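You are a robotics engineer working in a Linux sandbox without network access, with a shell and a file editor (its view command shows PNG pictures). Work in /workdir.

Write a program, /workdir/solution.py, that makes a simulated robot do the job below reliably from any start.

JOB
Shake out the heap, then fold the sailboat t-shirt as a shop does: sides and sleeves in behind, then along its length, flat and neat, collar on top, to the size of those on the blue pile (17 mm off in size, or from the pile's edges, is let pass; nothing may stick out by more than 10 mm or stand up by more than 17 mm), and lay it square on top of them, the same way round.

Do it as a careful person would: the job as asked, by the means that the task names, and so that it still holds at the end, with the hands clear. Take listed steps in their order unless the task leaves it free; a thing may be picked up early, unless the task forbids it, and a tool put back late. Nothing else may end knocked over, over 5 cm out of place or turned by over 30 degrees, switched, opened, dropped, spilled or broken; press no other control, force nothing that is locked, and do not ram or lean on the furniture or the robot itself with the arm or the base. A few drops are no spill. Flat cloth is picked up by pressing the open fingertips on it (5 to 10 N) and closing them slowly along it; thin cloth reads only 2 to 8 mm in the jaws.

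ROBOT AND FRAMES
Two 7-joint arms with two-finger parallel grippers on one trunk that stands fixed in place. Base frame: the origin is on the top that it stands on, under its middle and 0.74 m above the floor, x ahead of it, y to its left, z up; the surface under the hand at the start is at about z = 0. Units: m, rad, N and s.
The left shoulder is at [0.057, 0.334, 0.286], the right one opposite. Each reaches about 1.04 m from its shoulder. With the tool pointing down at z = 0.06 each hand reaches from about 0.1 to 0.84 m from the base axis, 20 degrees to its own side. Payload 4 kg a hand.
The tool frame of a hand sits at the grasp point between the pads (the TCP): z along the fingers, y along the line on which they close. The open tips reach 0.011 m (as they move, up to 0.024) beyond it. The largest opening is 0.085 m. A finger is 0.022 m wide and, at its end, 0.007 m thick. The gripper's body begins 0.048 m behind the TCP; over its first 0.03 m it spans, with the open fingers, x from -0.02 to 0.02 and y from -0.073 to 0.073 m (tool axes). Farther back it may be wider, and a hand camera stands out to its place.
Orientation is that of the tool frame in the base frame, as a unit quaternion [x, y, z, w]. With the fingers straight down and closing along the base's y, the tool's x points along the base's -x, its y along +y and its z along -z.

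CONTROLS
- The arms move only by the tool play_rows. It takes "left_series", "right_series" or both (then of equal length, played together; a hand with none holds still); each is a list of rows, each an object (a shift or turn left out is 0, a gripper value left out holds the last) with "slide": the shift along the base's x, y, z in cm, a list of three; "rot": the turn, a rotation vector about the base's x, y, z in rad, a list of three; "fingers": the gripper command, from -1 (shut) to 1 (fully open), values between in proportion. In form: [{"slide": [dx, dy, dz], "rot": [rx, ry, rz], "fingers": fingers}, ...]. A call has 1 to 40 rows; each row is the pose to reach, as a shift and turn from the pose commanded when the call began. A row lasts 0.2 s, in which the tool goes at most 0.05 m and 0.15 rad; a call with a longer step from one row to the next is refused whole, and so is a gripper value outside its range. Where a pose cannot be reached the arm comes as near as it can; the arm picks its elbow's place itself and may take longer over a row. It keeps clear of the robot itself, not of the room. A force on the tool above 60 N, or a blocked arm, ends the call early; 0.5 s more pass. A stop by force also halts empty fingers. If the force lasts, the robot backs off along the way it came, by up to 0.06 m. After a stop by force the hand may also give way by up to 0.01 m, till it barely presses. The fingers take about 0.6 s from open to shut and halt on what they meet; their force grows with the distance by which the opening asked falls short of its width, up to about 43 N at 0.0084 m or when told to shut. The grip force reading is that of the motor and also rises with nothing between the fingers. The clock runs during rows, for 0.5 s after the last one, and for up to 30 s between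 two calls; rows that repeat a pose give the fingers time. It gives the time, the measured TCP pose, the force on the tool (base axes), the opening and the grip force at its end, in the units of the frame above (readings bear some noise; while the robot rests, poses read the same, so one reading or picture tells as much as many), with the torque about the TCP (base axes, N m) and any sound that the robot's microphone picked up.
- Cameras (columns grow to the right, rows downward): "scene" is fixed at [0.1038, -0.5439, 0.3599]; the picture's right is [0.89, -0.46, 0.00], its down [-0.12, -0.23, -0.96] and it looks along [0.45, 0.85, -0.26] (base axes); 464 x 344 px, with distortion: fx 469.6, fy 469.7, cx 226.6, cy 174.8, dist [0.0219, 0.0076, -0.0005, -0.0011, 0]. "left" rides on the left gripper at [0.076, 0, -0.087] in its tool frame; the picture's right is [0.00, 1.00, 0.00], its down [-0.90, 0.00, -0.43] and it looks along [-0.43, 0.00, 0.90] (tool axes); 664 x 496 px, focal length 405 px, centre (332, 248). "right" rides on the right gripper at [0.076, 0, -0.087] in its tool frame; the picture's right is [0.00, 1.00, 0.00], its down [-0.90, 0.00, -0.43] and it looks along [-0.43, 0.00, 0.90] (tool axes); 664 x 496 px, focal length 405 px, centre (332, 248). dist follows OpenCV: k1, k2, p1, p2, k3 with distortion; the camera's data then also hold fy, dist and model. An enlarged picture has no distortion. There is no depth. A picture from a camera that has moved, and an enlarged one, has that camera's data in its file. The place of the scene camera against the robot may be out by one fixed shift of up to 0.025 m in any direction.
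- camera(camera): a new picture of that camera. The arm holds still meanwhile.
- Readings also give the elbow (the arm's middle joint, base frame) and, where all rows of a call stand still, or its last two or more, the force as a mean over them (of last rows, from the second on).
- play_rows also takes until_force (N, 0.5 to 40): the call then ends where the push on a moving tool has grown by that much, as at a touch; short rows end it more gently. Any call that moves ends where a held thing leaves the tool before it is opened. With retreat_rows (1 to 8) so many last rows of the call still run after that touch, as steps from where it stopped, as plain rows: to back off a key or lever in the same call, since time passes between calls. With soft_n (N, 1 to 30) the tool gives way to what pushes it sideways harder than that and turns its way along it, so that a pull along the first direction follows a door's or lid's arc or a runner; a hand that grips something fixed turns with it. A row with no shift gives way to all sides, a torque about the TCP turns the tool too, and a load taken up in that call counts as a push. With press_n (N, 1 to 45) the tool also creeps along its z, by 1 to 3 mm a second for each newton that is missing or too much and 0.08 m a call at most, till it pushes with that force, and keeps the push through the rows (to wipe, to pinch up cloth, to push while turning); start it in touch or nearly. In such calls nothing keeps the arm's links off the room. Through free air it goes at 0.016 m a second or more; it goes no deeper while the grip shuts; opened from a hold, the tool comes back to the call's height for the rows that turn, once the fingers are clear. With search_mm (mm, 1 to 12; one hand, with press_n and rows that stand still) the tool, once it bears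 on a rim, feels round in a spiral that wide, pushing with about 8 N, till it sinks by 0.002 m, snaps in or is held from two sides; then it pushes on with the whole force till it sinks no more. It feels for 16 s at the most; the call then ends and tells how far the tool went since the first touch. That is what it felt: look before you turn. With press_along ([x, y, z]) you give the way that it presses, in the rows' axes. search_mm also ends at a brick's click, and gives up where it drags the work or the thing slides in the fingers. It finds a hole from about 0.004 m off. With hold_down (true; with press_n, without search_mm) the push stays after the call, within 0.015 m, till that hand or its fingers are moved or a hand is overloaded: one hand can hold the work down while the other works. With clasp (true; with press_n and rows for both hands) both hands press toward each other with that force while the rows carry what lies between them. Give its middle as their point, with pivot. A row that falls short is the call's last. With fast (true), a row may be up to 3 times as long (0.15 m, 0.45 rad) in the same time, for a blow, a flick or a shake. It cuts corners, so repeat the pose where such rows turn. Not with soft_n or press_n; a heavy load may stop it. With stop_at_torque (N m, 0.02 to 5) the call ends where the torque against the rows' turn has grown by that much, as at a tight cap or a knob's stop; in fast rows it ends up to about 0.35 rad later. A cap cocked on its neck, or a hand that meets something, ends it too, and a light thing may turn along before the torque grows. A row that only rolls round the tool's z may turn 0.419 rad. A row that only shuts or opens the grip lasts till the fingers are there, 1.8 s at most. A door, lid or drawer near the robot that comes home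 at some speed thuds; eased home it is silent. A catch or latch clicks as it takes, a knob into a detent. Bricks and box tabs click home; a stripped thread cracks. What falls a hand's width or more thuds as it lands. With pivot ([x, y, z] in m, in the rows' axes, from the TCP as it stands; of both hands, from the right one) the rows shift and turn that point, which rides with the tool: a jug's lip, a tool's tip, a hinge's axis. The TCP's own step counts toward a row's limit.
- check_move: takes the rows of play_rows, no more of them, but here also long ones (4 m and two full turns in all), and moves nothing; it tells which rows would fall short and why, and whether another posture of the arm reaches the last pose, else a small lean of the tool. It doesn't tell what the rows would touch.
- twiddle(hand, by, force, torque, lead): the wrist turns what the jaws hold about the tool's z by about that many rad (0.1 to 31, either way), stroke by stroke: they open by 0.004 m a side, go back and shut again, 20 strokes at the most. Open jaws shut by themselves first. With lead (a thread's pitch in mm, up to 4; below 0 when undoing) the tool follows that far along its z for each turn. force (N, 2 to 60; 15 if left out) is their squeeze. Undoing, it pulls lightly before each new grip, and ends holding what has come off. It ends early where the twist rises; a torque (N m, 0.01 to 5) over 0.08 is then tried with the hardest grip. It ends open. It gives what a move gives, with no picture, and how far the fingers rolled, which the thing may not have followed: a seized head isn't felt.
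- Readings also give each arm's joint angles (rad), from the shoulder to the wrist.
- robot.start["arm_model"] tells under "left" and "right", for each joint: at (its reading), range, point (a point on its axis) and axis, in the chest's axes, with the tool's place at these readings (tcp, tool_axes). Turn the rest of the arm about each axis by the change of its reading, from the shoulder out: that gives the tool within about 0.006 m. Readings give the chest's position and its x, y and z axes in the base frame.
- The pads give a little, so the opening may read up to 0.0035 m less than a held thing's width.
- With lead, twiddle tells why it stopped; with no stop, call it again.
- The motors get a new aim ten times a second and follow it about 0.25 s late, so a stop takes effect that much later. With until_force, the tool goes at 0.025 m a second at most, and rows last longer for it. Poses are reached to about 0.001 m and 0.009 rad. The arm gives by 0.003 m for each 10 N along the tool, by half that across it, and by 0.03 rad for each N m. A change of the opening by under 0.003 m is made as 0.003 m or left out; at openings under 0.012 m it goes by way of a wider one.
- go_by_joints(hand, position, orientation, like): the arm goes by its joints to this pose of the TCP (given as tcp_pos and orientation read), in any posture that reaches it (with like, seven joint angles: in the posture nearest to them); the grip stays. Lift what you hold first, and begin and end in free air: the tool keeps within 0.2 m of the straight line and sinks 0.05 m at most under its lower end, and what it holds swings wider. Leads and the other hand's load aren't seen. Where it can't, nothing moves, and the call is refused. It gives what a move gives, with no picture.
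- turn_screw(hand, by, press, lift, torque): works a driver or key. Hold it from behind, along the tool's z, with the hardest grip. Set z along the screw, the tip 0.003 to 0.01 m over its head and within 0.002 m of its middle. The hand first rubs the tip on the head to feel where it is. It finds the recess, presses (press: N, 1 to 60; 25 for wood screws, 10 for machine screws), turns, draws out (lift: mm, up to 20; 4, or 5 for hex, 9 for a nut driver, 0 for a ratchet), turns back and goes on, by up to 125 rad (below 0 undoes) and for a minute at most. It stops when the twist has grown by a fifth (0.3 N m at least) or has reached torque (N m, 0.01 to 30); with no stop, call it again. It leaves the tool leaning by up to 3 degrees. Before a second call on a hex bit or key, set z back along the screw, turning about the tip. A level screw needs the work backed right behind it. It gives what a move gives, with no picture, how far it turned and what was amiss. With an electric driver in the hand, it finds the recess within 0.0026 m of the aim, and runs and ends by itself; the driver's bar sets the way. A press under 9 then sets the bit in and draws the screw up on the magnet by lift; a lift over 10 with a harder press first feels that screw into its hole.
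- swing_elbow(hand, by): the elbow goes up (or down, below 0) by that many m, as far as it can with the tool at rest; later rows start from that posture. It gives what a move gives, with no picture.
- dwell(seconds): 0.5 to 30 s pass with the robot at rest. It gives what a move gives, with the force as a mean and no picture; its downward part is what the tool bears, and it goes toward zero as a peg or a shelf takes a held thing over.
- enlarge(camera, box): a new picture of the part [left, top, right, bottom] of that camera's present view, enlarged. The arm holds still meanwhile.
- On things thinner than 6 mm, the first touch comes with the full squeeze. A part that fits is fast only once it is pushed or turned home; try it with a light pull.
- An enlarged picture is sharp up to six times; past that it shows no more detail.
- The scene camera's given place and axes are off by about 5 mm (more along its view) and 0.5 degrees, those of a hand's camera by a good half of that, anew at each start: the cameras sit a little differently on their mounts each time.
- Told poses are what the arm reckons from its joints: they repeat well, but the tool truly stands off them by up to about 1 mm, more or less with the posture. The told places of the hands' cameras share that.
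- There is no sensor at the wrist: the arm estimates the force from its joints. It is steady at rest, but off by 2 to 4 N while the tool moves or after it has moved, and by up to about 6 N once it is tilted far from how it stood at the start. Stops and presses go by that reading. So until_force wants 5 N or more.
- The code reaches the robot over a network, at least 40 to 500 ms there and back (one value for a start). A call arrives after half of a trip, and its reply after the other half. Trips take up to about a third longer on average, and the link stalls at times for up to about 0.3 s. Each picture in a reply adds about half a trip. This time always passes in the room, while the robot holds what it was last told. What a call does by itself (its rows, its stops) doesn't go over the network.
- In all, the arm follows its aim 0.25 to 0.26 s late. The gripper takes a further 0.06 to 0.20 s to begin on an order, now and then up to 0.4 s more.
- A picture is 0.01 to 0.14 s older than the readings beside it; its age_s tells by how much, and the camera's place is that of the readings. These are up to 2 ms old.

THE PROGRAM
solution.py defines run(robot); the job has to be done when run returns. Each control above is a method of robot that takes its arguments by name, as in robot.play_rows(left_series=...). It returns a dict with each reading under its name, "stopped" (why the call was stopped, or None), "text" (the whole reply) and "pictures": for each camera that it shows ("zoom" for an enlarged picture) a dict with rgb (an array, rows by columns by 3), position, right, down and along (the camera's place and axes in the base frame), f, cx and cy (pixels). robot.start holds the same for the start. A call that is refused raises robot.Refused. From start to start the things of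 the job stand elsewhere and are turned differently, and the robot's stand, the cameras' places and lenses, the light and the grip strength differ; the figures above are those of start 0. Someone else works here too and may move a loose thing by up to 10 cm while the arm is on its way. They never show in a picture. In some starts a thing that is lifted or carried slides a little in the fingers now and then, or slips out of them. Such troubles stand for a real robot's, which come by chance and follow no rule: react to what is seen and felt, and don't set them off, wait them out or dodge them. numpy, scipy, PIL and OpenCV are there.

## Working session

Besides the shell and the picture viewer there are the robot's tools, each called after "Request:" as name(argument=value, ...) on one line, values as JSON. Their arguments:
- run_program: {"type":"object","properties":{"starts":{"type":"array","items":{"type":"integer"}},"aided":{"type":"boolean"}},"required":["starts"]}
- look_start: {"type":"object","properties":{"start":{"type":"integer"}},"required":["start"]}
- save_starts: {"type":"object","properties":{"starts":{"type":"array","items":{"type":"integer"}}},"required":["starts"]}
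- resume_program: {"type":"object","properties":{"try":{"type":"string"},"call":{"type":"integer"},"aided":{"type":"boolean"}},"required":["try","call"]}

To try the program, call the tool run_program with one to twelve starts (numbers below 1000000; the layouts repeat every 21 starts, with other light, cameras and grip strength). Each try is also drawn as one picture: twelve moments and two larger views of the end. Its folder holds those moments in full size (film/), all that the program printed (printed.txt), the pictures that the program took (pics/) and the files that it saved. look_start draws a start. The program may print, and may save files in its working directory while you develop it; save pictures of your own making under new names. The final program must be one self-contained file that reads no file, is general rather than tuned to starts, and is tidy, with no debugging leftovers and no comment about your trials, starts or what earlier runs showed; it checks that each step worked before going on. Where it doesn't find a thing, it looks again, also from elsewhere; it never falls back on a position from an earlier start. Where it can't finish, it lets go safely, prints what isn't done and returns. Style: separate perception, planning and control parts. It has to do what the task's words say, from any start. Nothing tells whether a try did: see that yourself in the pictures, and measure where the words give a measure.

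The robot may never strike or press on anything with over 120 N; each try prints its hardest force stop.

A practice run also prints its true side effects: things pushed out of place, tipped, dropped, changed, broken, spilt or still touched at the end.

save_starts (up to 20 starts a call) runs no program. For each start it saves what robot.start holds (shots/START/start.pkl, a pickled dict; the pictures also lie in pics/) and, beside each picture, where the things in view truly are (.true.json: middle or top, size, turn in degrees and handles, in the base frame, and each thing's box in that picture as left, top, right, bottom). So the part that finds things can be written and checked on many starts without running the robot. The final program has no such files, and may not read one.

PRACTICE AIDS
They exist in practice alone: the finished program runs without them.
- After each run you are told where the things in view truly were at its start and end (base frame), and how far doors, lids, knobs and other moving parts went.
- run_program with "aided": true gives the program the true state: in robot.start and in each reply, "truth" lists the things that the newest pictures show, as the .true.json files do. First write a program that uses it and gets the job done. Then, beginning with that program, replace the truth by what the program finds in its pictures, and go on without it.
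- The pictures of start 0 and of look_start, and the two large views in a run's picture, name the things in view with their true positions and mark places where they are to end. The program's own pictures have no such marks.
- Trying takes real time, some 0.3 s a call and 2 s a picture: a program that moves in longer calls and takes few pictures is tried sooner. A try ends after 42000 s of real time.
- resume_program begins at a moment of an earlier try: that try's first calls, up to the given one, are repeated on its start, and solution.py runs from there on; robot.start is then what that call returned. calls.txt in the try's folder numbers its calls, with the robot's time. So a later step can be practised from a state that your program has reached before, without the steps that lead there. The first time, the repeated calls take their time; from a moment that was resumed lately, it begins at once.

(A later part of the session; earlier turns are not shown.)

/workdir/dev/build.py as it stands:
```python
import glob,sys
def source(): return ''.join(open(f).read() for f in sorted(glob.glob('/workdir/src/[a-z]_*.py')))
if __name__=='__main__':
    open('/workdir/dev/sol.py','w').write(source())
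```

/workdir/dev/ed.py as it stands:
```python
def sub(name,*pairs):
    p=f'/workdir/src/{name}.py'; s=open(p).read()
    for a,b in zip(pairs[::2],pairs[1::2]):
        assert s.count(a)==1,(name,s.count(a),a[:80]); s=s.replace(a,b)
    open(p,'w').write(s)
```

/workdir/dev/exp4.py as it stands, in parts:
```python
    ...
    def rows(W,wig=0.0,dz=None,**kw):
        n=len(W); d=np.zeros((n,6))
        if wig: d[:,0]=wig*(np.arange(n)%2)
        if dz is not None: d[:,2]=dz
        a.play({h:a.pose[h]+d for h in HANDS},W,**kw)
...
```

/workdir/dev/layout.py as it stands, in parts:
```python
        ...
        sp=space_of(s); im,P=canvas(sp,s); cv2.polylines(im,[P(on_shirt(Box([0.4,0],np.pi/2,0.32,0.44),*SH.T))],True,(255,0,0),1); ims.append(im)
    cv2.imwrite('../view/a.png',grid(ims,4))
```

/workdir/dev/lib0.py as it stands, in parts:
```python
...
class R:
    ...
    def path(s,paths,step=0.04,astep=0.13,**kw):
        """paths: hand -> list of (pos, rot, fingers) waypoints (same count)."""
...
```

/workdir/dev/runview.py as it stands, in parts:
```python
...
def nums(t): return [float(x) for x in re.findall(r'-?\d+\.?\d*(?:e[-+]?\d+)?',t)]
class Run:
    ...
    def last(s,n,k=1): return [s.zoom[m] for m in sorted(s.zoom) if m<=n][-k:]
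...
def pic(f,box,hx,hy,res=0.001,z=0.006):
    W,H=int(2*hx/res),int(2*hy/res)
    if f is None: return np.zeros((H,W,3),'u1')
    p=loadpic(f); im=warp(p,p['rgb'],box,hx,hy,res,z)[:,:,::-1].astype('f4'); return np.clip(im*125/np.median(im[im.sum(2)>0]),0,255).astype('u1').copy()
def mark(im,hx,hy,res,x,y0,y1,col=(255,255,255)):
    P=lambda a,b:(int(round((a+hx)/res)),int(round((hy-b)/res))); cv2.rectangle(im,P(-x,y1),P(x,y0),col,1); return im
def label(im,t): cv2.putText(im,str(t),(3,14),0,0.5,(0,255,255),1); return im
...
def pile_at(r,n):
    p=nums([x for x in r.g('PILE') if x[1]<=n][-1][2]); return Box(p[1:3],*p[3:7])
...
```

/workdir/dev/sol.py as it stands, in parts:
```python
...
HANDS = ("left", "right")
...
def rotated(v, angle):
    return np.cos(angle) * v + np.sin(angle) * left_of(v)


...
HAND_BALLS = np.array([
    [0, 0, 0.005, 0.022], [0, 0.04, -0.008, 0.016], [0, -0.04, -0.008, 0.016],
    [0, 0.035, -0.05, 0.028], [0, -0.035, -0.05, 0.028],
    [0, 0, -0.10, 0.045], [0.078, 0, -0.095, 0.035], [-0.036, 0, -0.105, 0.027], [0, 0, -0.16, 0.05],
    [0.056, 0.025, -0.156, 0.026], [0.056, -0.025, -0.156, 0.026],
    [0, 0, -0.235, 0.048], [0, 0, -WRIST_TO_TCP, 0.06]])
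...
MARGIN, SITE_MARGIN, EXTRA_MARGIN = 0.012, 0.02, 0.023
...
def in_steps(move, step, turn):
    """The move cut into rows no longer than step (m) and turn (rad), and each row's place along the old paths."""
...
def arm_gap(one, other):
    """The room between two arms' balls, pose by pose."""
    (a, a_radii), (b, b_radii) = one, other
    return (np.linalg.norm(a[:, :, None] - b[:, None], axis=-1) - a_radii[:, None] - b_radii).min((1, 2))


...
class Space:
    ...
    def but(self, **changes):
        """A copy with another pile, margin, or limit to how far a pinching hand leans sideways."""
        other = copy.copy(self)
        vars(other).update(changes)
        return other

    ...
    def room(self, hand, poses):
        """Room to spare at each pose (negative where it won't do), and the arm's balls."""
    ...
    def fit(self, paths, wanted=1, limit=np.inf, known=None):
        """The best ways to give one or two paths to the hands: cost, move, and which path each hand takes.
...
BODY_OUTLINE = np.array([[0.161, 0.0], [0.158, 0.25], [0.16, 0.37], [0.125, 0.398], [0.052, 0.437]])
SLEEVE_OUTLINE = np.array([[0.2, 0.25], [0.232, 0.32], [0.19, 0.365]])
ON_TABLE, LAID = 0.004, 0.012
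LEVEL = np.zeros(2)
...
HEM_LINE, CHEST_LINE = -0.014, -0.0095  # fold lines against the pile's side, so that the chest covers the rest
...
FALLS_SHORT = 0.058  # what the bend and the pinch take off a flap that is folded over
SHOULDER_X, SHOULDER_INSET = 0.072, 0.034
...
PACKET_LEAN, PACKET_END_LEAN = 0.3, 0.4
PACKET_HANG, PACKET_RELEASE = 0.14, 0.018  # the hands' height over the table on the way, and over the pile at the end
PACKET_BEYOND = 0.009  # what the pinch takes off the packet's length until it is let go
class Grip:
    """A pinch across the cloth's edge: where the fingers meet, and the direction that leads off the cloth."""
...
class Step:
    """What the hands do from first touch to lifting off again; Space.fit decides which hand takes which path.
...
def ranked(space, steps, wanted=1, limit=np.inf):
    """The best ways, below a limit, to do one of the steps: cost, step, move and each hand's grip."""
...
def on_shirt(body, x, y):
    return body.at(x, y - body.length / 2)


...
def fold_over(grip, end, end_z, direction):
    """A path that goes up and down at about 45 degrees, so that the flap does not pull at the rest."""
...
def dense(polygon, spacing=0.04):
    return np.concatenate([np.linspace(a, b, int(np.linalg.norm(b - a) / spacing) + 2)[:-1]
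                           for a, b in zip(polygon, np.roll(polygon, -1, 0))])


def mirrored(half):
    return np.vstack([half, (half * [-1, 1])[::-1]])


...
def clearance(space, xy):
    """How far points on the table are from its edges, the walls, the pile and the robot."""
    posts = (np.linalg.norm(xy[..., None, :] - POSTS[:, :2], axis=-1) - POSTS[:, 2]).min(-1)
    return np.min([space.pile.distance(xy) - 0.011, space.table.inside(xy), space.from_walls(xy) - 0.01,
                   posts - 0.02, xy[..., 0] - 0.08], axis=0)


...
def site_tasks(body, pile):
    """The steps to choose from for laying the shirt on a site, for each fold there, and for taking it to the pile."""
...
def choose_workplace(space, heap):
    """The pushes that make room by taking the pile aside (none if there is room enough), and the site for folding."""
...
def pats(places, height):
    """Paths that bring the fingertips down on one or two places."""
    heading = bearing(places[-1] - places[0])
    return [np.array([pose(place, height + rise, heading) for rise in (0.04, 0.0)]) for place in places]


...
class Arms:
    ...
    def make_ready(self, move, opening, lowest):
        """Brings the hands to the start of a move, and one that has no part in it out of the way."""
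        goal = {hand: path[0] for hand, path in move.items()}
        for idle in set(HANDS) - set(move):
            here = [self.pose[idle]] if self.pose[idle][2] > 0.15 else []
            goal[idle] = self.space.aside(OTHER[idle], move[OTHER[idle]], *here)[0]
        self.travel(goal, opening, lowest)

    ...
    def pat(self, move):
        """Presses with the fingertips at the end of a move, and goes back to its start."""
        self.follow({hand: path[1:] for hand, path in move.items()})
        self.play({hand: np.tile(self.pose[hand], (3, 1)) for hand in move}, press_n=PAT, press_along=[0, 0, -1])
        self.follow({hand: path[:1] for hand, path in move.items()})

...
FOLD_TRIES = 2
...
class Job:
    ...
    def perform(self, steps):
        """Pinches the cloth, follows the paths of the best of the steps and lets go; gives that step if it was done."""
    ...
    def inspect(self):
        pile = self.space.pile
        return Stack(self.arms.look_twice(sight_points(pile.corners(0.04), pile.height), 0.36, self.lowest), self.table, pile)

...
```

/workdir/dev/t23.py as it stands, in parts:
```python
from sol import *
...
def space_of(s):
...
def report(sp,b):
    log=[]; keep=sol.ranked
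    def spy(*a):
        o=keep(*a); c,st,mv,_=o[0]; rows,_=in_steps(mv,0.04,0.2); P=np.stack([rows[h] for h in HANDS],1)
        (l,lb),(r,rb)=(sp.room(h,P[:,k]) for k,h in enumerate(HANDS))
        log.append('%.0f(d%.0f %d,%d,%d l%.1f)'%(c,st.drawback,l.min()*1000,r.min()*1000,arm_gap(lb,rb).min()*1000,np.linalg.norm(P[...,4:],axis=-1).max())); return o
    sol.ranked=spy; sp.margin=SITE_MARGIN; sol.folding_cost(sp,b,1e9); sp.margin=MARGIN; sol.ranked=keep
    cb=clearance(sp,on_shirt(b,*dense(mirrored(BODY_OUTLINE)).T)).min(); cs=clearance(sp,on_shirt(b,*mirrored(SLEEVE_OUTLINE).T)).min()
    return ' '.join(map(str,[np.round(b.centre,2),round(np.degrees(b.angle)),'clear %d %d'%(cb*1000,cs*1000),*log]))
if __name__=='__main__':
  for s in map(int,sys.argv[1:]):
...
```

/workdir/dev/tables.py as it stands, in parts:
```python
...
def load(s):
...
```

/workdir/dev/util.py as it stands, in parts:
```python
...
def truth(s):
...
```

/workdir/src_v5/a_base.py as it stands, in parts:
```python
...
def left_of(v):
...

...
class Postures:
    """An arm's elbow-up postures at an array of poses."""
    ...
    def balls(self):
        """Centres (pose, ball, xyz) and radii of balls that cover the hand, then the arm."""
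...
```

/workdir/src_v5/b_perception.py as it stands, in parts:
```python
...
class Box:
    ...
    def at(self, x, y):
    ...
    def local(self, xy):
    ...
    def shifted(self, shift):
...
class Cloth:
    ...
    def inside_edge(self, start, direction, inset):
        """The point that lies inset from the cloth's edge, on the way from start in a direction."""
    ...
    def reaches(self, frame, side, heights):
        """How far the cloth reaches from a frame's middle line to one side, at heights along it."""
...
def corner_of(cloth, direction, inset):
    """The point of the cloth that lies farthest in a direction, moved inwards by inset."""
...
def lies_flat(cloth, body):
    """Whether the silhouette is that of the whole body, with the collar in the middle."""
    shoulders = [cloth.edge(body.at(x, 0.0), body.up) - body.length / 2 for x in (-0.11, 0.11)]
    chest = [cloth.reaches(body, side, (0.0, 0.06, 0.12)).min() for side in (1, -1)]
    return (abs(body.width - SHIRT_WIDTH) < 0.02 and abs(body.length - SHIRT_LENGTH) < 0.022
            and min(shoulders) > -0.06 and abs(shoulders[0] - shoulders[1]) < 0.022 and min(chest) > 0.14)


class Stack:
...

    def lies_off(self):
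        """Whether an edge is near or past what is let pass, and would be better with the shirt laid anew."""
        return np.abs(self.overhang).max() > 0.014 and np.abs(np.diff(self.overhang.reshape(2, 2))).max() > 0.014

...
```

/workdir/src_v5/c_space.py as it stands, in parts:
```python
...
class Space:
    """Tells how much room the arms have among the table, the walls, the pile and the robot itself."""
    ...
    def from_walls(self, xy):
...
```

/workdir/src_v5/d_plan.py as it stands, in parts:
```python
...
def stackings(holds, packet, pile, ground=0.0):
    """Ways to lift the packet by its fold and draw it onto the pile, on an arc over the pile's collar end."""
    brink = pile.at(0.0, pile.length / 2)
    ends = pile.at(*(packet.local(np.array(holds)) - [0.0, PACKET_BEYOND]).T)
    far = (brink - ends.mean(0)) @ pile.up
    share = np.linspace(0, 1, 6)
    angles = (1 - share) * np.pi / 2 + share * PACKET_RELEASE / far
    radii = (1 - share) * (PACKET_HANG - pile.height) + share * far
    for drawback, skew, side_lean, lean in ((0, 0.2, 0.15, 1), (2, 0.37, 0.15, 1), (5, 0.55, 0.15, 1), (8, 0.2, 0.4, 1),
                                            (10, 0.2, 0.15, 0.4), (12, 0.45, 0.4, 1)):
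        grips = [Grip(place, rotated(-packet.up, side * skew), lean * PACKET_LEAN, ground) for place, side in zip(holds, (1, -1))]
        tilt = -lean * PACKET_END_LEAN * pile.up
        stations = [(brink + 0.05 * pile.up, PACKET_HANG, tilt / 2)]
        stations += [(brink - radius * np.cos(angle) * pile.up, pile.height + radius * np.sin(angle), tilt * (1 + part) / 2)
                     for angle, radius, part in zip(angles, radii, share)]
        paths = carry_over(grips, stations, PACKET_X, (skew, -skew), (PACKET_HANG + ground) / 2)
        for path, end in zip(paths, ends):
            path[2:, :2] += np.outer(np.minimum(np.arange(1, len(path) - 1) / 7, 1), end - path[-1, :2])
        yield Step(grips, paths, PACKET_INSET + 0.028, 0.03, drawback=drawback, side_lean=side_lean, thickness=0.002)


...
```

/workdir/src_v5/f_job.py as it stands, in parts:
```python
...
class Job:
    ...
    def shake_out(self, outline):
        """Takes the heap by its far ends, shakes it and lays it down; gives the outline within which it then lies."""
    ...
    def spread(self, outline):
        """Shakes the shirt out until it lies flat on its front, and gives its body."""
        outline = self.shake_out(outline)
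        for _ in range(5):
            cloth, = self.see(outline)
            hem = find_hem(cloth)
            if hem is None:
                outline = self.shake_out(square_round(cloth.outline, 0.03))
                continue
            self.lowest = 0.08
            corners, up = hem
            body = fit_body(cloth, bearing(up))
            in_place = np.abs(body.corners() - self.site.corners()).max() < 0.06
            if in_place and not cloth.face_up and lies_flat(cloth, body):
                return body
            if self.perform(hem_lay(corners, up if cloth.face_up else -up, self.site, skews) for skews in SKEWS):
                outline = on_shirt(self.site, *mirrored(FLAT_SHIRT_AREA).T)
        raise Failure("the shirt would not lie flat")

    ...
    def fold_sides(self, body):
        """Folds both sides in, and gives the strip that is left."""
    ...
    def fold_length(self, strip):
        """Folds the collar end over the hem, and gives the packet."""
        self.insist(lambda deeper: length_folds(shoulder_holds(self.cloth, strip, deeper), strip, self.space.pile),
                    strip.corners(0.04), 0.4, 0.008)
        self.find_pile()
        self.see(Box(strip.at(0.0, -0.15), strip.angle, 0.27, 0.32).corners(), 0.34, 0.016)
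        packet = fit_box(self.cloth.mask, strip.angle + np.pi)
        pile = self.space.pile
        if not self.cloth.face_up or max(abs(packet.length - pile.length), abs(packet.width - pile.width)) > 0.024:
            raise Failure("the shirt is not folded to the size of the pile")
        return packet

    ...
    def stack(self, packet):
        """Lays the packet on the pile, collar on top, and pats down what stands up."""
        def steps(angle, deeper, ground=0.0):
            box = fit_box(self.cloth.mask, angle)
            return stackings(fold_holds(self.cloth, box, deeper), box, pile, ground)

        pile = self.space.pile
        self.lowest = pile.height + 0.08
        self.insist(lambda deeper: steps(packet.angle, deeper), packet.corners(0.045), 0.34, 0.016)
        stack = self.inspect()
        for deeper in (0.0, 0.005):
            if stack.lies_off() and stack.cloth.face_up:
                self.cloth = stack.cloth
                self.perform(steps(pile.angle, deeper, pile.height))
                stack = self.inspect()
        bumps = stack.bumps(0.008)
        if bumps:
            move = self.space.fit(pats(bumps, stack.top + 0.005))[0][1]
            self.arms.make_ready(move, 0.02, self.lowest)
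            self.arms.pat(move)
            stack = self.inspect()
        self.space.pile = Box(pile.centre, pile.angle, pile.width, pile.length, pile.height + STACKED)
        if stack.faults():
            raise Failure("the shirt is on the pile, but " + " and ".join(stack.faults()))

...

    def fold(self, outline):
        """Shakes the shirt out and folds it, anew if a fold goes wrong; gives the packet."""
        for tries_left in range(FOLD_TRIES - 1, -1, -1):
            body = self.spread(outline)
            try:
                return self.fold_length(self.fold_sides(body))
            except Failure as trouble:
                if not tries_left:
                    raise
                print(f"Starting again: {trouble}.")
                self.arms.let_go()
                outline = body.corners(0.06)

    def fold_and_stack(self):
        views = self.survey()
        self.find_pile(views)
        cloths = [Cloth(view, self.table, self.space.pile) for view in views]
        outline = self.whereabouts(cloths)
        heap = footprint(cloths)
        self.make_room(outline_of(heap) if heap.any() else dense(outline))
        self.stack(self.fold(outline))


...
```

```bash
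cd /workdir/dev; cat > t39.py <<'E'
from runview import *
import tables
L=[]
for d in sorted(glob.glob('/workdir/runs/01[89]_start*')):
    n=os.path.basename(d); r=Run(n); sp=Space(); sp.table=tables.load(r.start%21)
    for x in r.g('PLAN'):
        hs=re.findall("'(left|right)'",x[2]); p=np.array([nums(t) for t in re.findall(r'array\(\[([^\]]*)\]',x[2])])
        for k,h in enumerate(hs):
            c,rad=Postures(h,p[2*k:2*k+2]).balls(); w=(sp.from_walls(c)-rad)[:,:len(HAND_BALLS)]
            L.append((round(w.min()*1000),n[1:3]+n[-3:],x[1],h[0],int(w.min(0).argmin())))
print(sorted(L)[:24])
E
python t39.py; sed -n 458,463p ../runs/019_start320/log.txt | cut -c1-400
```

```text
[(-36, '19320', 343, 'l', 6), (-36, '19320', 367, 'l', 6), (-17, '19319', 102, 'r', 2), (-16, '19319', 118, 'r', 4), (-16, '19321', 115, 'l', 4), (-14, '19321', 38, 'l', 7), (-12, '19321', 94, 'l', 12), (-8, '19320', 142, 'l', 2), (-7, '19321', 115, 'r', 3), (-6, '18300', 148, 'l', 4), (-6, '19321', 62, 'r', 7), (-5, '19319', 102, 'l', 4), (-4, '18300', 45, 'l', 7), (-3, '19320', 142, 'r', 3), (-1, '19335', 146, 'l', 2), (1, '19319', 39, 'l', 7), (1, '19319', 137, 'r', 6), (2, '18300', 126, 'l', 12), (2, '18300', 148, 'r', 3), (4, '18299', 168, 'l', 1), (5, '19321', 62, 'l', 12), (5, '19321', 168, 'r', 12), (8, '18300', 91, 'l', 12), (8, '18308', 53, 'r', 3)]
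PLAN 367 9.0 {'left': (array([ 0.654, -0.253,  0.004,  0.009, -0.6  , -0.006]), array([ 0.198, -0.2  ,  0.012, -2.34 ,  0.   ,  0.2  ]), np.float64(0.85)), 'right': (array([ 0.634,  0.002,  0.004,  3.151, -0.225, -0.002]), array([ 0.433, -0.397,  0.012,  0.802,  0.   ,  0.85 ]), np.float64(0.85))}
#368 camera n=0 {'camera': 'left'} real=1 t=None
#369 camera n=0 {'camera': 'right'} real=2 t=None
#370 check_move n=2 {} real=2 t=None
#371 play_rows n=2 {} real=20 t=596.9 l:[0.627, -0.261, 0.059] w=0.0400 g=0.0 F=[-3.1, 0.3, -1.1] q=[1.1, 1.3, 0.5, 0.5, -0.0, 1.0, -1.0] e=[0.25, -0.03, 0.39] r:[0.63, 0.003, 0.031] w=0.0403 g=0.1 F=[0.2, 0.0, -1.5] q=[0.5, 1.0, -0.2, 1.2, 0.4, 0.8, 2.3] e=[0.37, -0.17, 0.52] !! stops so far: 4, the hardest at 60 N / stopped in row 2 (left hand): the force on the tool passed its limit at 60 N (th
Backing off: a move ended early (stopped in row 2 (left hand): the force on the tool passed its limit at 60 N (the readings are from after the stop); the commanded pose is now the measured one).
```

```bash
cd /workdir/dev; cat > /tmp/e1.py <<'E'
from ed import sub
sub('d_plan',
'HEM_LINE, CHEST_LINE = -0.014, -0.0095','HEM_LINE, CHEST_LINE = -0.012, -0.007',
'FALLS_SHORT = 0.058','FALLS_SHORT = 0.062',
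'SHOULDER_X, SHOULDER_INSET = 0.072, 0.034\n','SHOULDER_INSET = 0.031\n',
'''PACKET_LEAN, PACKET_END_LEAN = 0.3, 0.4
''','''PACKET_LEAN, PILE_LEAN, PACKET_END_LEAN = 0.3, 0.08, 0.4  # on the pile, the outer finger has to pass over its edge
''',
'''        yield from (option[1:] for option in options if option[0] < options[0][0] + 20)
''','''        yield from (option[1:] for option in options if option[0] < options[0][0] + 20 and not space.meets_wall(option[2]))
''',
'''    """Ways to fold one side in over the back; for want of room a grip may be askew or farther in."""
    def variants(hold, farther, skews, line, end_z):
        for (shift, drawback), skew in itertools.product(((LEVEL, 0.0), (farther, 5.0)), skews):
            grip = Grip(hold + shift, rotated(side * body.right, side * skew))
            x, y = body.local(grip.place)
            end = body.at(side * (pile.width + 2 * line) - x, y)
            yield grip, fold_over(grip, end, end_z, -side * body.right), drawback + 3 * abs(skew)

    for pair in itertools.product(variants(holds[0], 0.045 * body.up, (0.0, -0.6), HEM_LINE, LAID),
                                  variants(holds[1], -0.025 * side * body.right, (0.0, 0.6, -0.6), CHEST_LINE, sleeve_z)):
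''','''    """Ways to fold one side in over the back."""
    def variants(hold, choices, line, end_z):
        for skew, inwards, upwards, drawback in choices:
            grip = Grip(hold - inwards * side * body.right + upwards * body.up, rotated(side * body.right, side * skew))
            x, y = body.local(grip.place)
            end = body.at(side * (pile.width + 2 * line) - x, y)
            yield grip, fold_over(grip, end, end_z, -side * body.right), drawback

    for pair in itertools.product(variants(holds[0], HEM_GRIPS, HEM_LINE, LAID),
                                  variants(holds[1], SLEEVE_GRIPS, CHEST_LINE, sleeve_z)):
''',
'''SLEEVE_BELOW_COLLAR = 0.127
''','''SLEEVE_BELOW_COLLAR = 0.127
# Grips for want of room: skew towards the collar, shift inwards, shift towards the collar, and drawback.
HEM_GRIPS = [(0.0, 0.0, 0.0, 0.0), (-0.6, 0.0, 0.0, 1.8), (0.6, 0.0, 0.0, 5.0), (-0.6, 0.0, 0.025, 6.0), (0.0, 0.0, 0.045, 14.0)]
SLEEVE_GRIPS = [(0.0, 0.0, 0.0, 0.0), (0.6, 0.0, 0.0, 1.8), (-0.6, 0.0, 0.018, 4.0), (0.6, 0.02, 0.0, 12.0),
                (-0.6, 0.02, 0.018, 14.0)]
''',
'''def shoulder_holds(cloth, strip, deeper):
    """Where to take the shoulders when both sides are folded in."""
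    right, left = (cloth.reaches(strip, side, [strip.length / 2 - 0.07])[0] for side in (1, -1))
    return [cloth.inside_edge(strip.at((right - left) / 2 + side * SHOULDER_X, 0.0), strip.up, SHOULDER_INSET + deeper)
            for side in (1, -1)]


def length_folds(holds, strip, pile):
    """Ways to fold the collar end over the hem, so that it is as long as the pile."""
    line = strip.length / 2 - pile.length - FALLS_SHORT / 2
    for drawback, skew in ((0.0, 0.6), (2.0, 0.3), (5.0, 0.9), (6.0, 0.0)):
        grips''','''def shoulders(cloth, strip):
    """The corners at the collar end when both sides are folded in, and how far that end has been pushed together."""
    corners = [corner_of(cloth, 1.7 * side * strip.right + strip.up, 0.0) for side in (1, -1)]
    return corners, strip.length / 2 - strip.local(cloth.outline)[:, 1].max()


def length_folds(corners, slack, strip, pile, deeper=0.0):
    """Ways to fold the collar end over the hem, so that it is as long as the pile."""
    line = strip.length / 2 - pile.length - (FALLS_SHORT + slack) / 2
    for drawback, skew in ((0.0, 0.6), (2.0, 0.3), (5.0, 0.9), (6.0, 0.0)):
        holds = [corner - (SHOULDER_INSET + deeper) * rotated(strip.up, -side * max(skew, 0.55))
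                 for corner, side in zip(corners, (1, -1))]
        grips''',
'yield Step(grips, paths, 0.048, 0.03, drawback=drawback)','yield Step(grips, paths, SHOULDER_INSET + 0.02, 0.03, drawback=drawback)',
'''        grips = [Grip(place, rotated(-packet.up, side * skew), lean * PACKET_LEAN, ground) for place, side in zip(holds, (1, -1))]
''','''        grips = [Grip(place, rotated(-packet.up, side * skew), PILE_LEAN if ground else lean * PACKET_LEAN, ground)
                 for place, side in zip(holds, (1, -1))]
''',
'''length_folds([on_shirt(body, side * SHOULDER_X, 0.39) for side in (1, -1)], body, pile),''',
'''length_folds([on_shirt(body, side * 0.085, 0.417) for side in (1, -1)], 0.0, body, pile),''')
sub('c_space','''    def pair_room(self, pairs):''','''    def meets_wall(self, move):
        """Whether a hand on its path would surely touch a wall."""
        balls = (Postures(hand, path).balls() for hand, path in move.items())
        return any((self.from_walls(centres) - radii)[:, :len(HAND_BALLS)].min() < -0.018 for centres, radii in balls)

    def pair_room(self, pairs):''')
sub('f_job','''length_folds(shoulder_holds(self.cloth, strip, deeper), strip, self.space.pile),''','''length_folds(*shoulders(self.cloth, strip), strip, self.space.pile, deeper),''',
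'''                self.perform(steps(pile.angle, deeper, pile.height))
                stack = self.inspect()
        bumps = stack.bumps(0.008)
        if bumps:
            move = self.space.fit(pats(bumps, stack.top + 0.005))[0][1]
            self.arms.make_ready(move, 0.02, self.lowest)
            self.arms.pat(move)
            stack = self.inspect()
''','''                with contextlib.suppress(Blocked):
                    self.perform(steps(pile.angle, deeper, pile.height + 0.005))
                stack = self.inspect()
        for least in (0.008, 0.01):
            if stack.bumps(least):
                move = self.space.fit(pats(stack.bumps(least), stack.top + 0.005))[0][1]
                with contextlib.suppress(Blocked):
                    self.arms.make_ready(move, 0.02, self.lowest)
                    self.arms.pat(move)
                stack = self.inspect()
''')
E
PYTHONPATH=. python /tmp/e1.py && sed -i 's/^    shoulders = \[cloth.edge/    tops = [cloth.edge/; s/min(shoulders) > -0.06 and abs(shoulders\[0\] - shoulders\[1\])/min(tops) > -0.06 and abs(tops[0] - tops[1])/' ../src/b_perception.py && python build.py
cat > t26.py <<'E'
from t23 import *
import sol,pickle
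np.set_printoptions(precision=2,suppress=True)
def report(sp,b):
    log=[]
    for steps in site_tasks(b,sp.pile):
        c,st,mv,_=ranked(sp.but(margin=SITE_MARGIN),steps)[0]; rows,_=in_steps(mv,0.04,0.2); P=np.stack([rows[h] for h in HANDS],1)
        (l,lb),(r,rb)=(sp.room(h,P[:,k]) for k,h in enumerate(HANDS))
        log.append('%.0f(d%.0f %d,%d,%d)'%(c,st.drawback,l.min()*1000,r.min()*1000,arm_gap(lb,rb).min()*1000))
    cb=clearance(sp,on_shirt(b,*dense(mirrored(BODY_OUTLINE)).T)).min(); cs=clearance(sp,on_shirt(b,*mirrored(SLEEVE_OUTLINE).T)).min()
    return ' '.join(map(str,[np.round(b.centre,2),round(np.degrees(b.angle)),'clear %d %d'%(cb*1000,cs*1000),*log]))
def heap_of(s): return dense(np.array(util.truth(s)[0]['corners'])[:,:2],0.01)
if __name__=='__main__':
  keep=sol.choose_site
  for s in map(int,sys.argv[1:]):
    sp=space_of(s); t=time.time(); L=[]
    def spy(space,*a): o=keep(space,*a); L.append('%s:%s'%(np.round(sp.pile.local(space.pile.centre),2)+0.,round(o[0])) if o[1] else ''); return o
    sol.choose_site=spy; route,b=choose_workplace(sp,heap_of(s)); pickle.dump((route,b),open(f'/tmp/site{s}.pkl','wb')); M=list(filter(None,L))
    print(s,len(L),M[0],M[-1],'legs',len(route),'cpu',round(time.time()-t),report(sp.but(pile=sp.pile.shifted(sum(route))),b),flush=True)
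E
(OMP_NUM_THREADS=1 python t26.py 0 1 2 3 4 5 6 7 8 9 10 > /tmp/a.txt 2>&1 &); OMP_NUM_THREADS=1 timeout 570 python t26.py 11 12 13 14 15 16 17 18 19 20 > /tmp/b.txt 2>&1; cat /tmp/a.txt /tmp/b.txt
```

```text
0 11 [0. 0.]:48 [-0.15 -0.05]:16 legs 2 cpu 51 [ 0.38 -0.09] 100 clear 25 48 6(d0 24,9,32) 3(d0 26,29,20) 1(d0 45,20,128) 2(d2 44,23,128) 3(d0 19,30,20)
1 2 [0. 0.]:56 [0. 0.]:56 legs 0 cpu 5 [ 0.32 -0.11] 100 clear 24 -5 19(d0 12,3,20) 7(d0 33,25,22) 14(d4 19,16,196) 6(d5 32,31,80) 3(d0 18,21,20)
2 31 [0. 0.]:44 [ 0.   -0.15]:21 legs 1 cpu 64 [ 0.4 -0.1] 80 clear 25 77 8(d0 26,17,20) 1(d0 19,23,20) 2(d0 19,25,56) 1(d0 47,18,58) 9(d0 29,21,20)
3 1 [0. 0.]:21 [0. 0.]:21 legs 0 cpu 13 [ 0.48 -0.11] 100 clear 26 40 9(d0 18,15,25) 7(d0 40,32,22) 2(d0 46,24,124) 0(d0 54,40,127) 3(d0 32,22,21)
4 7 [0. 0.]:49 [-0.15 -0.05]:20 legs 2 cpu 35 [ 0.36 -0.09] 100 clear 27 34 7(d0 19,8,25) 3(d0 35,25,22) 1(d0 43,22,128) 6(d5 42,35,81) 3(d0 24,26,21)
5 19 [0. 0.]:281 [ 0.1  -0.05]:69 legs 2 cpu 69 [ 0.43 -0.16] 40 clear 13 -27 2(d0 21,24,37) 4(d0 32,21,19) 29(d14 9,19,56) 7(d0 6,20,61) 7(d0 10,23,26)
6 1 [0. 0.]:106 [0. 0.]:106 legs 0 cpu 13 [ 0.31 -0.1 ] 90 clear 14 -23 25(d0 6,10,13) 4(d0 33,22,24) 30(d16 12,19,74) 11(d7 20,23,112) 18(d5 19,26,20)
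7 1 [0. 0.]:22 [0. 0.]:22 legs 0 cpu 8 [ 0.41 -0.12] 350 clear 32 12 6(d0 21,20,79) 9(d0 32,17,17) 0(d0 45,50,31) 1(d0 33,50,39) 5(d0 18,19,20)
8 1 [0. 0.]:29 [0. 0.]:29 legs 0 cpu 11 [ 0.44 -0.13] 350 clear 38 0 7(d0 18,20,79) 8(d0 35,22,17) 0(d0 29,54,35) 2(d2 48,26,38) 8(d2 20,20,24)
9 20 [0. 0.]:32 [ 0.  -0.1]:13 legs 1 cpu 50 [ 0.47 -0.08] 100 clear 25 49 4(d0 22,18,23) 4(d0 39,48,21) 1(d0 51,19,128) 0(d0 52,39,127) 5(d0 31,22,20)
10 26 [0. 0.]:135 [-0.05 -0.05]:75 legs 2 cpu 123 [ 0.29 -0.13] 100 clear 17 -35 27(d0 15,0,18) 5(d0 31,21,19) 8(d2 9,20,143) 6(d2 31,20,128) 8(d2 32,19,17)
11 1 [0. 0.]:29 [0. 0.]:29 legs 0 cpu 14 [ 0.39 -0.1 ] 100 clear 21 21 7(d0 20,8,31) 6(d0 12,30,22) 8(d4 33,21,195) 2(d2 46,22,128) 4(d0 23,21,23)
12 1 [0. 0.]:19 [0. 0.]:19 legs 0 cpu 19 [ 0.51 -0.12] 90 clear 26 90 7(d0 9,33,25) 6(d0 36,22,18) 1(d0 46,19,80) 0(d0 25,38,79) 5(d0 31,28,19)
13 1 [0. 0.]:31 [0. 0.]:31 legs 0 cpu 8 [ 0.37 -0.11] 100 clear 18 44 10(d0 22,5,36) 7(d0 17,26,22) 1(d0 47,19,119) 6(d5 46,36,81) 3(d0 19,21,20)
14 9 [0. 0.]:106 [-0.25 -0.05]:22 legs 2 cpu 63 [ 0.35 -0.1 ] 90 clear 27 37 7(d0 25,12,34) 3(d0 35,20,24) 2(d0 41,23,78) 6(d5 38,16,81) 4(d0 19,27,18)
15 51 [0. 0.]:43 [ 0.  -0.1]:16 legs 1 cpu 121 [ 0.53 -0.1 ] 100 clear 30 84 7(d0 26,16,23) 5(d0 28,39,22) 1(d0 44,24,127) 0(d0 45,48,127) 3(d0 30,29,22)
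16 26 [0. 0.]:150 [ 0.2  -0.05]:56 legs 2 cpu 91 [ 0.37 -0.2 ] 50 clear 4 7 3(d0 17,20,49) 16(d6 9,17,17) 9(d2 20,32,63) 3(d0 22,17,37) 10(d5 21,29,18)
17 1 [0. 0.]:15 [0. 0.]:15 legs 0 cpu 28 [0.42 0.14] 330 clear 36 15 2(d0 20,22,92) 4(d0 25,19,21) 1(d0 25,27,103) 6(d4 22,25,38) 2(d0 22,20,25)
18 1 [0. 0.]:23 [0. 0.]:23 legs 0 cpu 22 [ 0.42 -0.11] 90 clear 31 72 8(d0 21,14,24) 3(d0 25,31,23) 1(d0 40,21,64) 1(d0 50,23,51) 10(d2 35,23,23)
19 1 [0. 0.]:58 [0. 0.]:58 legs 0 cpu 14 [ 0.39 -0.06] 40 clear 23 -28 5(d0 12,20,26) 4(d0 18,21,20) 3(d2 37,33,116) 9(d2 1,32,116) 24(d5 21,17,17)
20 32 [0. 0.]:383 [0.2 0. ]:75 legs 1 cpu 144 [ 0.39 -0.17] 40 clear 27 -8 2(d0 19,20,46) 12(d0 16,7,27) 18(d12 21,24,62) 11(d2 14,22,61) 26(d5 1,20,11)
```

```bash
cd /workdir/dev; cat > v9.py <<'E'
from t26 import *
ims=[]
SH=mirrored(np.vstack([BODY_OUTLINE[:2],SLEEVE_OUTLINE,BODY_OUTLINE[3:]]))
for s in map(int,sys.argv[1:]):
    sp=space_of(s); route,b=pickle.load(open(f'/tmp/site{s}.pkl','rb')); T=sp.table; k=330
    im=np.full((350,440,3),40,'u1'); P=lambda a:np.round(np.c_[220-np.atleast_2d(a)[:,1]*k,320-np.atleast_2d(a)[:,0]*k]).astype('i4')
    cv2.fillPoly(im,[P(T.corners)],(110,160,200))
    for w in T.walls: cv2.polylines(im,[P([w[:2]*w[2]+2*left_of(w[:2]),w[:2]*w[2]-2*left_of(w[:2])])],False,(0,0,255),2)
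    for p in POSTS: cv2.circle(im,tuple(P(p[:2])[0].tolist()),int(p[2]*k),(255,255,255),2)
    cv2.fillPoly(im,[P(heap_of(s))],(150,110,60))
    for q,c in ((sp.pile,(255,200,100)),(sp.pile.shifted(sum(route)),(0,255,0))): cv2.polylines(im,[P(q.corners())],True,c,2); cv2.line(im,*map(tuple,P([q.centre,q.at(0,0.115)]).tolist()),c,2)
    cv2.polylines(im,[P(on_shirt(b,*SH.T))],True,(0,0,0),2); cv2.putText(im,str(s),(5,20),0,0.7,(0,255,255),2); ims.append(im)
ims+=[ims[0]*0]*(-len(ims)%3); cv2.imwrite('../view/a.png',np.vstack([np.hstack(ims[i:i+3]) for i in range(0,len(ims),3)]))
E
python v9.py 1 6 19 5 20 16 10 14 11
```

```text
(no output)
```

View /workdir/view/a.png

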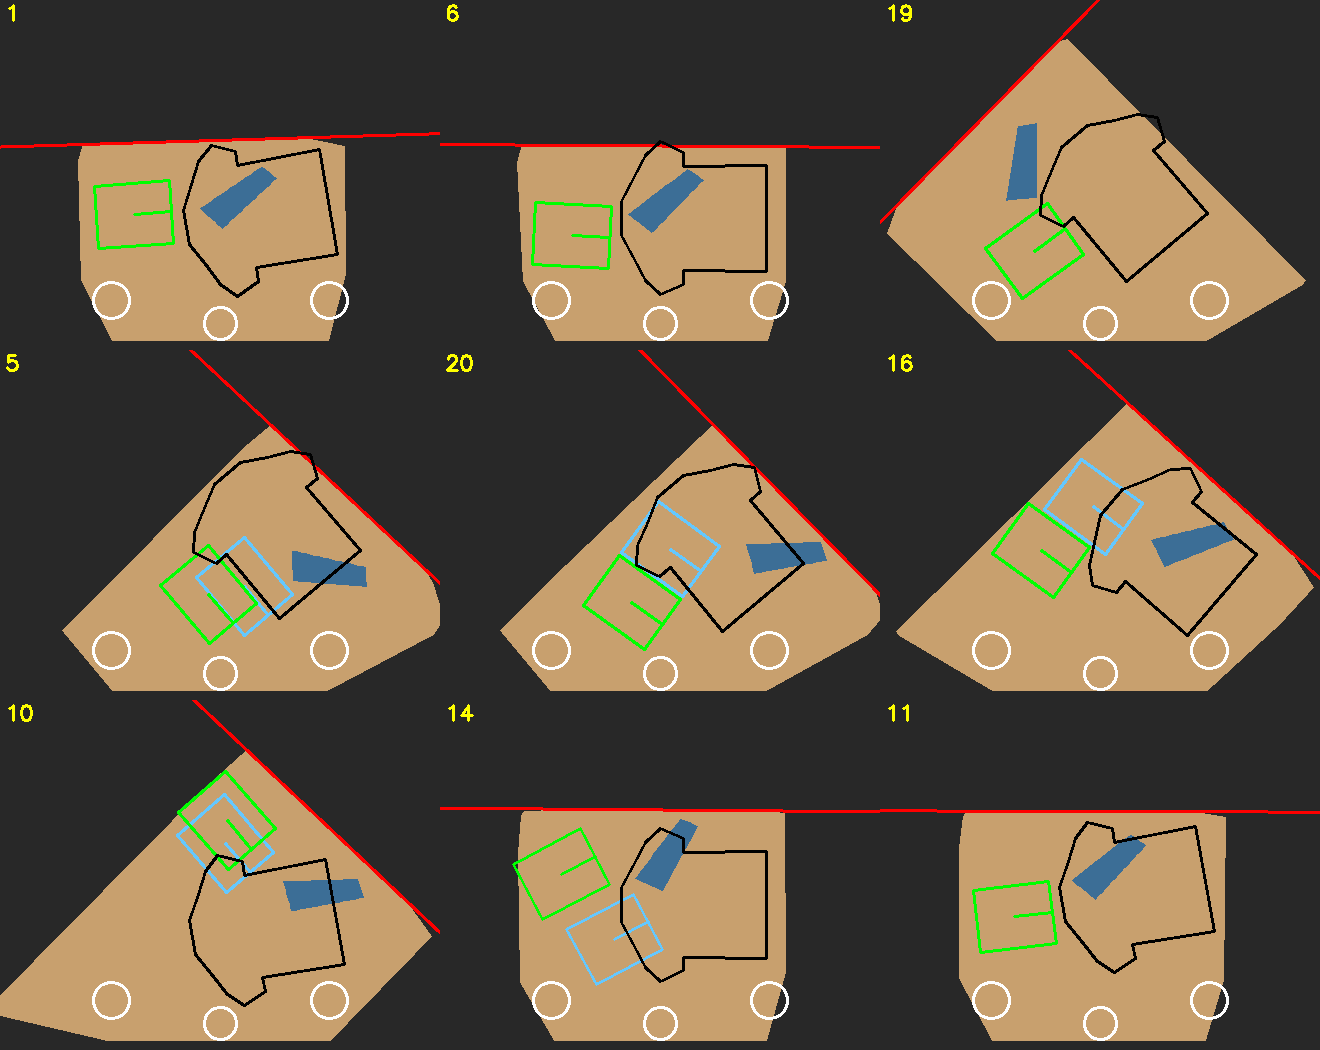

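```bash
cd /workdir/dev; cat > v10.py <<'E'
from runview import *
rows=[]
for s in sys.argv[2:]:
    r=Run(f'{sys.argv[1]}_start{s}'); pile=pile_at(r,r.g('STACK')[0][1]); ims=[]
    for k,e in enumerate(r.g('STACK')[:4]):
        ims.append(label(mark(pic(r.last(e[1],2)[0],pile,0.15,0.18,0.001,0.056),0.15,0.18,0.001,0.0945,-0.1145,0.1145),f"{s} "+' '.join('%.0f'%(v*1e3) for v in nums(e[2])[1:7])))
    rows.append(np.hstack(ims+[ims[0]*0]*(4-len(ims))))
cv2.imwrite('/workdir/view/a.png',np.vstack(rows))
E
python v10.py 019 318 334 335
```

```text
(no output)
```

View /workdir/view/a.png

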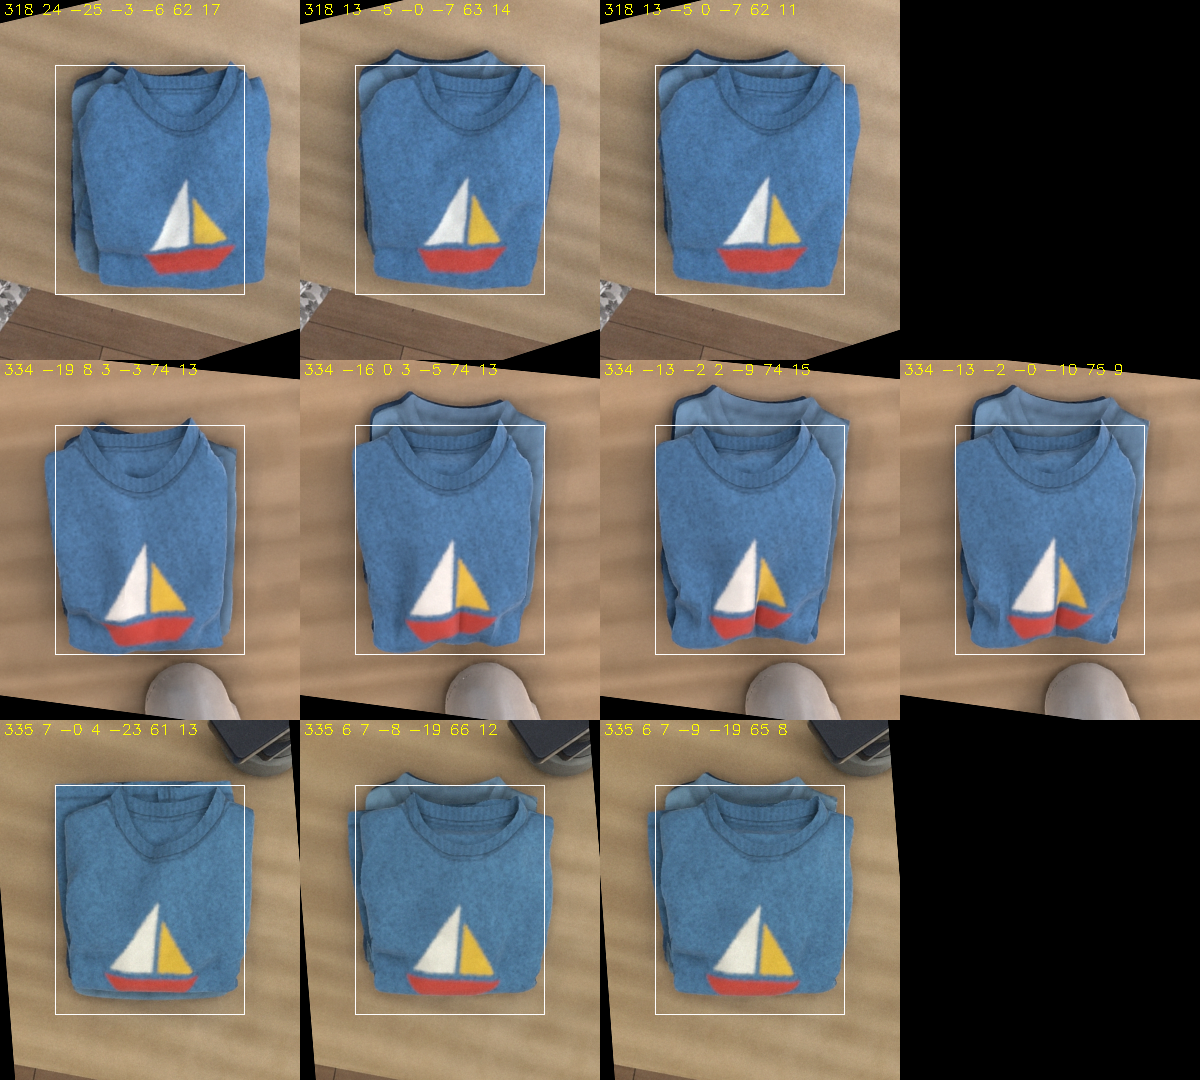

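```bash
cd /workdir/dev; cat > /tmp/e2.py <<'E'
from ed import sub
sub('d_plan',
'''    ends = pile.at(*(packet.local(np.array(holds)) - [0.0, PACKET_BEYOND]).T)
''','''    x, y = packet.local(np.array(holds)).T
    ends = pile.at(x, (y + y.mean()) / 2 - PACKET_BEYOND)
''',
'''    for drawback, skew, side_lean, lean in ((0, 0.2, 0.15, 1), (2, 0.37, 0.15, 1), (5, 0.55, 0.15, 1), (8, 0.2, 0.4, 1),
                                            (10, 0.2, 0.15, 0.4), (12, 0.45, 0.4, 1)):
''','''    for (skew, side_lean, lean, drawback), (run_up, haste) in itertools.product(PACKET_GRIPS, ((0.12, 0), (0.05, 2))):
''',
'''stations = [(brink + 0.05 * pile.up, PACKET_HANG, tilt / 2)]''','''stations = [(brink + run_up * pile.up, PACKET_HANG, tilt / 2)]''',
'''PACKET_INSET + 0.028, 0.03, drawback=drawback, side_lean''','''PACKET_INSET + 0.028, 0.03, drawback=drawback + haste, side_lean''',
'''PACKET_LEAN, PILE_LEAN''','''# Grips at the fold: skew, limit to the sideways lean, share of the usual lean, and drawback.
PACKET_GRIPS = [(0.2, 0.15, 1, 0), (0.37, 0.15, 1, 2), (0.55, 0.15, 1, 6), (0.2, 0.4, 1, 7), (0.2, 0.15, 0.4, 9), (0.45, 0.4, 1, 12)]
PACKET_LEAN, PILE_LEAN''')
sub('b_perception','''    def lies_off(self):
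        """Whether an edge is near or past what is let pass, and would be better with the shirt laid anew."""
        return np.abs(self.overhang).max() > 0.014 and''','''    def lies_off(self, limit):
        """Whether an edge is off by more than a limit, and would be better with the shirt laid anew."""
        return np.abs(self.overhang).max() > limit and''')
sub('f_job','''        for deeper in (0.0, 0.005):
            if stack.lies_off() and''','''        for deeper, limit in ((0.0, 0.015), (0.005, 0.018)):
            if stack.lies_off(limit) and''',
'''        """Shakes the shirt out until it lies flat on its front, and gives its body."""
        outline = self.shake_out(outline)
''','''        """Lays the shirt out by its hem until it lies flat on its front, and gives its body."""
''',
'''        """Shakes the shirt out and folds it, anew if a fold goes wrong; gives the packet."""
        for tries_left in range(FOLD_TRIES - 1, -1, -1):
            body = self.spread(outline)
            try:
                return self.fold_length(self.fold_sides(body))
''','''        """Spreads the shirt and folds its sides in, anew if that goes wrong; gives the strip."""
        for tries_left in range(FOLD_TRIES - 1, -1, -1):
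            body = self.spread(outline)
            try:
                return self.fold_sides(body)
''','''    def fold(self, outline):''','''    def make_strip(self, outline):''',
'''        self.stack(self.fold(outline))''','''        strip = self.make_strip(self.shake_out(outline))
        self.stack(self.fold_length(strip))''',
'abs(packet.width - pile.width)) > 0.024','abs(packet.width - pile.width)) > 0.035')
E
PYTHONPATH=. python /tmp/e2.py && python build.py
cat > variants.py <<'E'
import numpy as np
V={343:dict(off=(0.022,0)),349:dict(off=(-0.008,0.022))}
def patch(sol,X,v):
    if 'off' in v:
        keep,stack=sol.stackings,X.stack
        def st(job,packet):
            sol.stackings=lambda h,p,pile,ground=0.0:keep(h,p,pile if ground else pile.shifted(pile.at(*v['off'])-pile.centre),ground)
            stack(job,packet)
        X.stack=st
E
cat xp.py | head -20
(for s in 337 341 346 343; do OMP_NUM_THREADS=1 python t16.py exp11 $s; done > /tmp/a.txt 2>&1 &); for s in 342 355 352 349; do OMP_NUM_THREADS=1 timeout 400 python t16.py exp11 $s; done > /tmp/b.txt 2>&1; cat /tmp/a.txt /tmp/b.txt | cut -c1-330
```

```text
"""Helpers for experiments."""
import os,sys,time,pickle,numpy as np
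from sol import *
import logger
np.set_printoptions(precision=3,suppress=True,linewidth=220)
def variant(tag):
    os.makedirs('/tmp/var',exist_ok=True)
    for k in range(100):
        try: os.close(os.open(f'/tmp/var/{tag}_{k}',os.O_CREAT|os.O_EXCL)); return k
        except FileExistsError: pass
def state(r,label):
    t=r.shirt(); print('STATE',label,{k:v for k,v in t.items() if k not in('name','box')},flush=True); return t
def true_pile(r):
    for t in r.start['truth']:
        if 'folded' in t['name'] and t['centre'][2]>0.02: return Box(t['centre'][:2],np.radians(t['yaw']+90),0.18,0.22,0.031)
def assign(job,paths,verbose=True):
    """paths: two pose paths; picks hands and headings."""
    best=None
    for order in (HANDS,HANDS[::-1]):
        rows,_=in_steps(dict(zip(order,paths)),0.04,0.2)
337 t 224 worst -0.011 cpu 18.6 ROOM 0 [0. 0.] heap 278 4 SITE [ 0.32 -0.11] 1.7453292519943295 The shirt lies folded on the pile. db 42.8 0.0 5.0 13.8 0.0 0 mock 4
341 t 302 worst -0.03 cpu 120.4 ROOM 2 [ 0.1  -0.05] heap 274 109 SITE [ 0.43 -0.16] 0.6981317007977318 The shirt lies folded on the pile. db 3.0 0.0 0.0 14.0 0.0 2 mock 26
342 t 169 worst -0.004 cpu 46.5 ROOM 0 [0. 0.] heap 270 19 SITE [ 0.31 -0.1 ] 1.5707963267948966 Starting again: the arms cannot make the move. SITE [ 0.31 -0.1 ] 1.5707963267948966 Not done: the arms cannot make the move. db 38.7 2.1 6.8 mock 0
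355 t 210 worst -0.017 cpu 28.8 ROOM 0 [0. 0.] heap 268 16 SITE [ 0.39 -0.06] 0.6981317007977318 The shirt lies folded on the pile. db 3.4 0.0 1.8 1.8 0.0 6 mock 5
352 t 303 worst -0.06 cpu 136.5 ROOM 2 [ 0.2  -0.05] heap 245 124 SITE [ 0.39 -0.2 ] 1.0471975511965976 The shirt lies folded on the pile. db 3.1 0.0 5.0 6.8 2.0 2 mock 26
349 t 212 worst -0.006 cpu 27.5 ROOM 0 [0. 0.] heap 263 16 SITE [ 0.38 -0.11] 1.7453292519943295 The shirt lies folded on the pile. db 13.1 0.0 1.8 1.8 0.0 0 mock 0
```

```bash
cd /workdir/dev; cat /tmp/a.txt | tail -2 | cut -c1-300; cat > /tmp/e3.py <<'E'
from ed import sub
sub('d_plan','''                (-0.6, 0.02, 0.018, 14.0)]''','''                (-0.6, 0.02, 0.018, 14.0), (0.6, 0.04, 0.0, 25.0), (-0.6, 0.04, 0.018, 27.0)]''')
E
PYTHONPATH=. python /tmp/e3.py && python build.py;  OMP_NUM_THREADS=1 python t16.py exp11 342 | cut -c1-300; grep MOCK /tmp/mock352.txt | awk '{print $2,$3,$4,$5}' | sort | uniq -c | sort -rn | head -5; grep -n "def shirt" -A6 logger.py
```

```text
337 t 224 worst -0.011 cpu 18.6 ROOM 0 [0. 0.] heap 278 4 SITE [ 0.32 -0.11] 1.7453292519943295 The shirt lies folded on the pile. db 42.8 0.0 5.0 13.8 0.0 0 mock 4
341 t 302 worst -0.03 cpu 120.4 ROOM 2 [ 0.1  -0.05] heap 274 109 SITE [ 0.43 -0.16] 0.6981317007977318 The shirt lies folded on the pile. db 3.0 0.0 0.0 14.0 0.0 2 mock 26
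342 t 262 worst -0.004 cpu 47.2 ROOM 0 [0. 0.] heap 270 19 SITE [ 0.31 -0.1 ] 1.5707963267948966 The shirt lies folded on the pile. db 38.7 2.1 6.8 28.8 0.0 6 mock 0
      1 tight -0.06 4 {'left':
      1 tight -0.059 0 {'left':
      1 tight -0.058 2 {'left':
      1 tight -0.058 1 {'left':
      1 tight -0.057 3 {'left':
6:    def shirt(s): return s._shirt
7-    def __getattr__(s,name):
8-        def call(**k):
9-            t=time.time(); s.n+=1
10-            try: o=getattr(s._r,name)(**k)
11-            except Exception as e: print(f'#{s.n} {name} REFUSED {e}',flush=True); raise
12-            s.truth=o.get('truth') or s.truth
```

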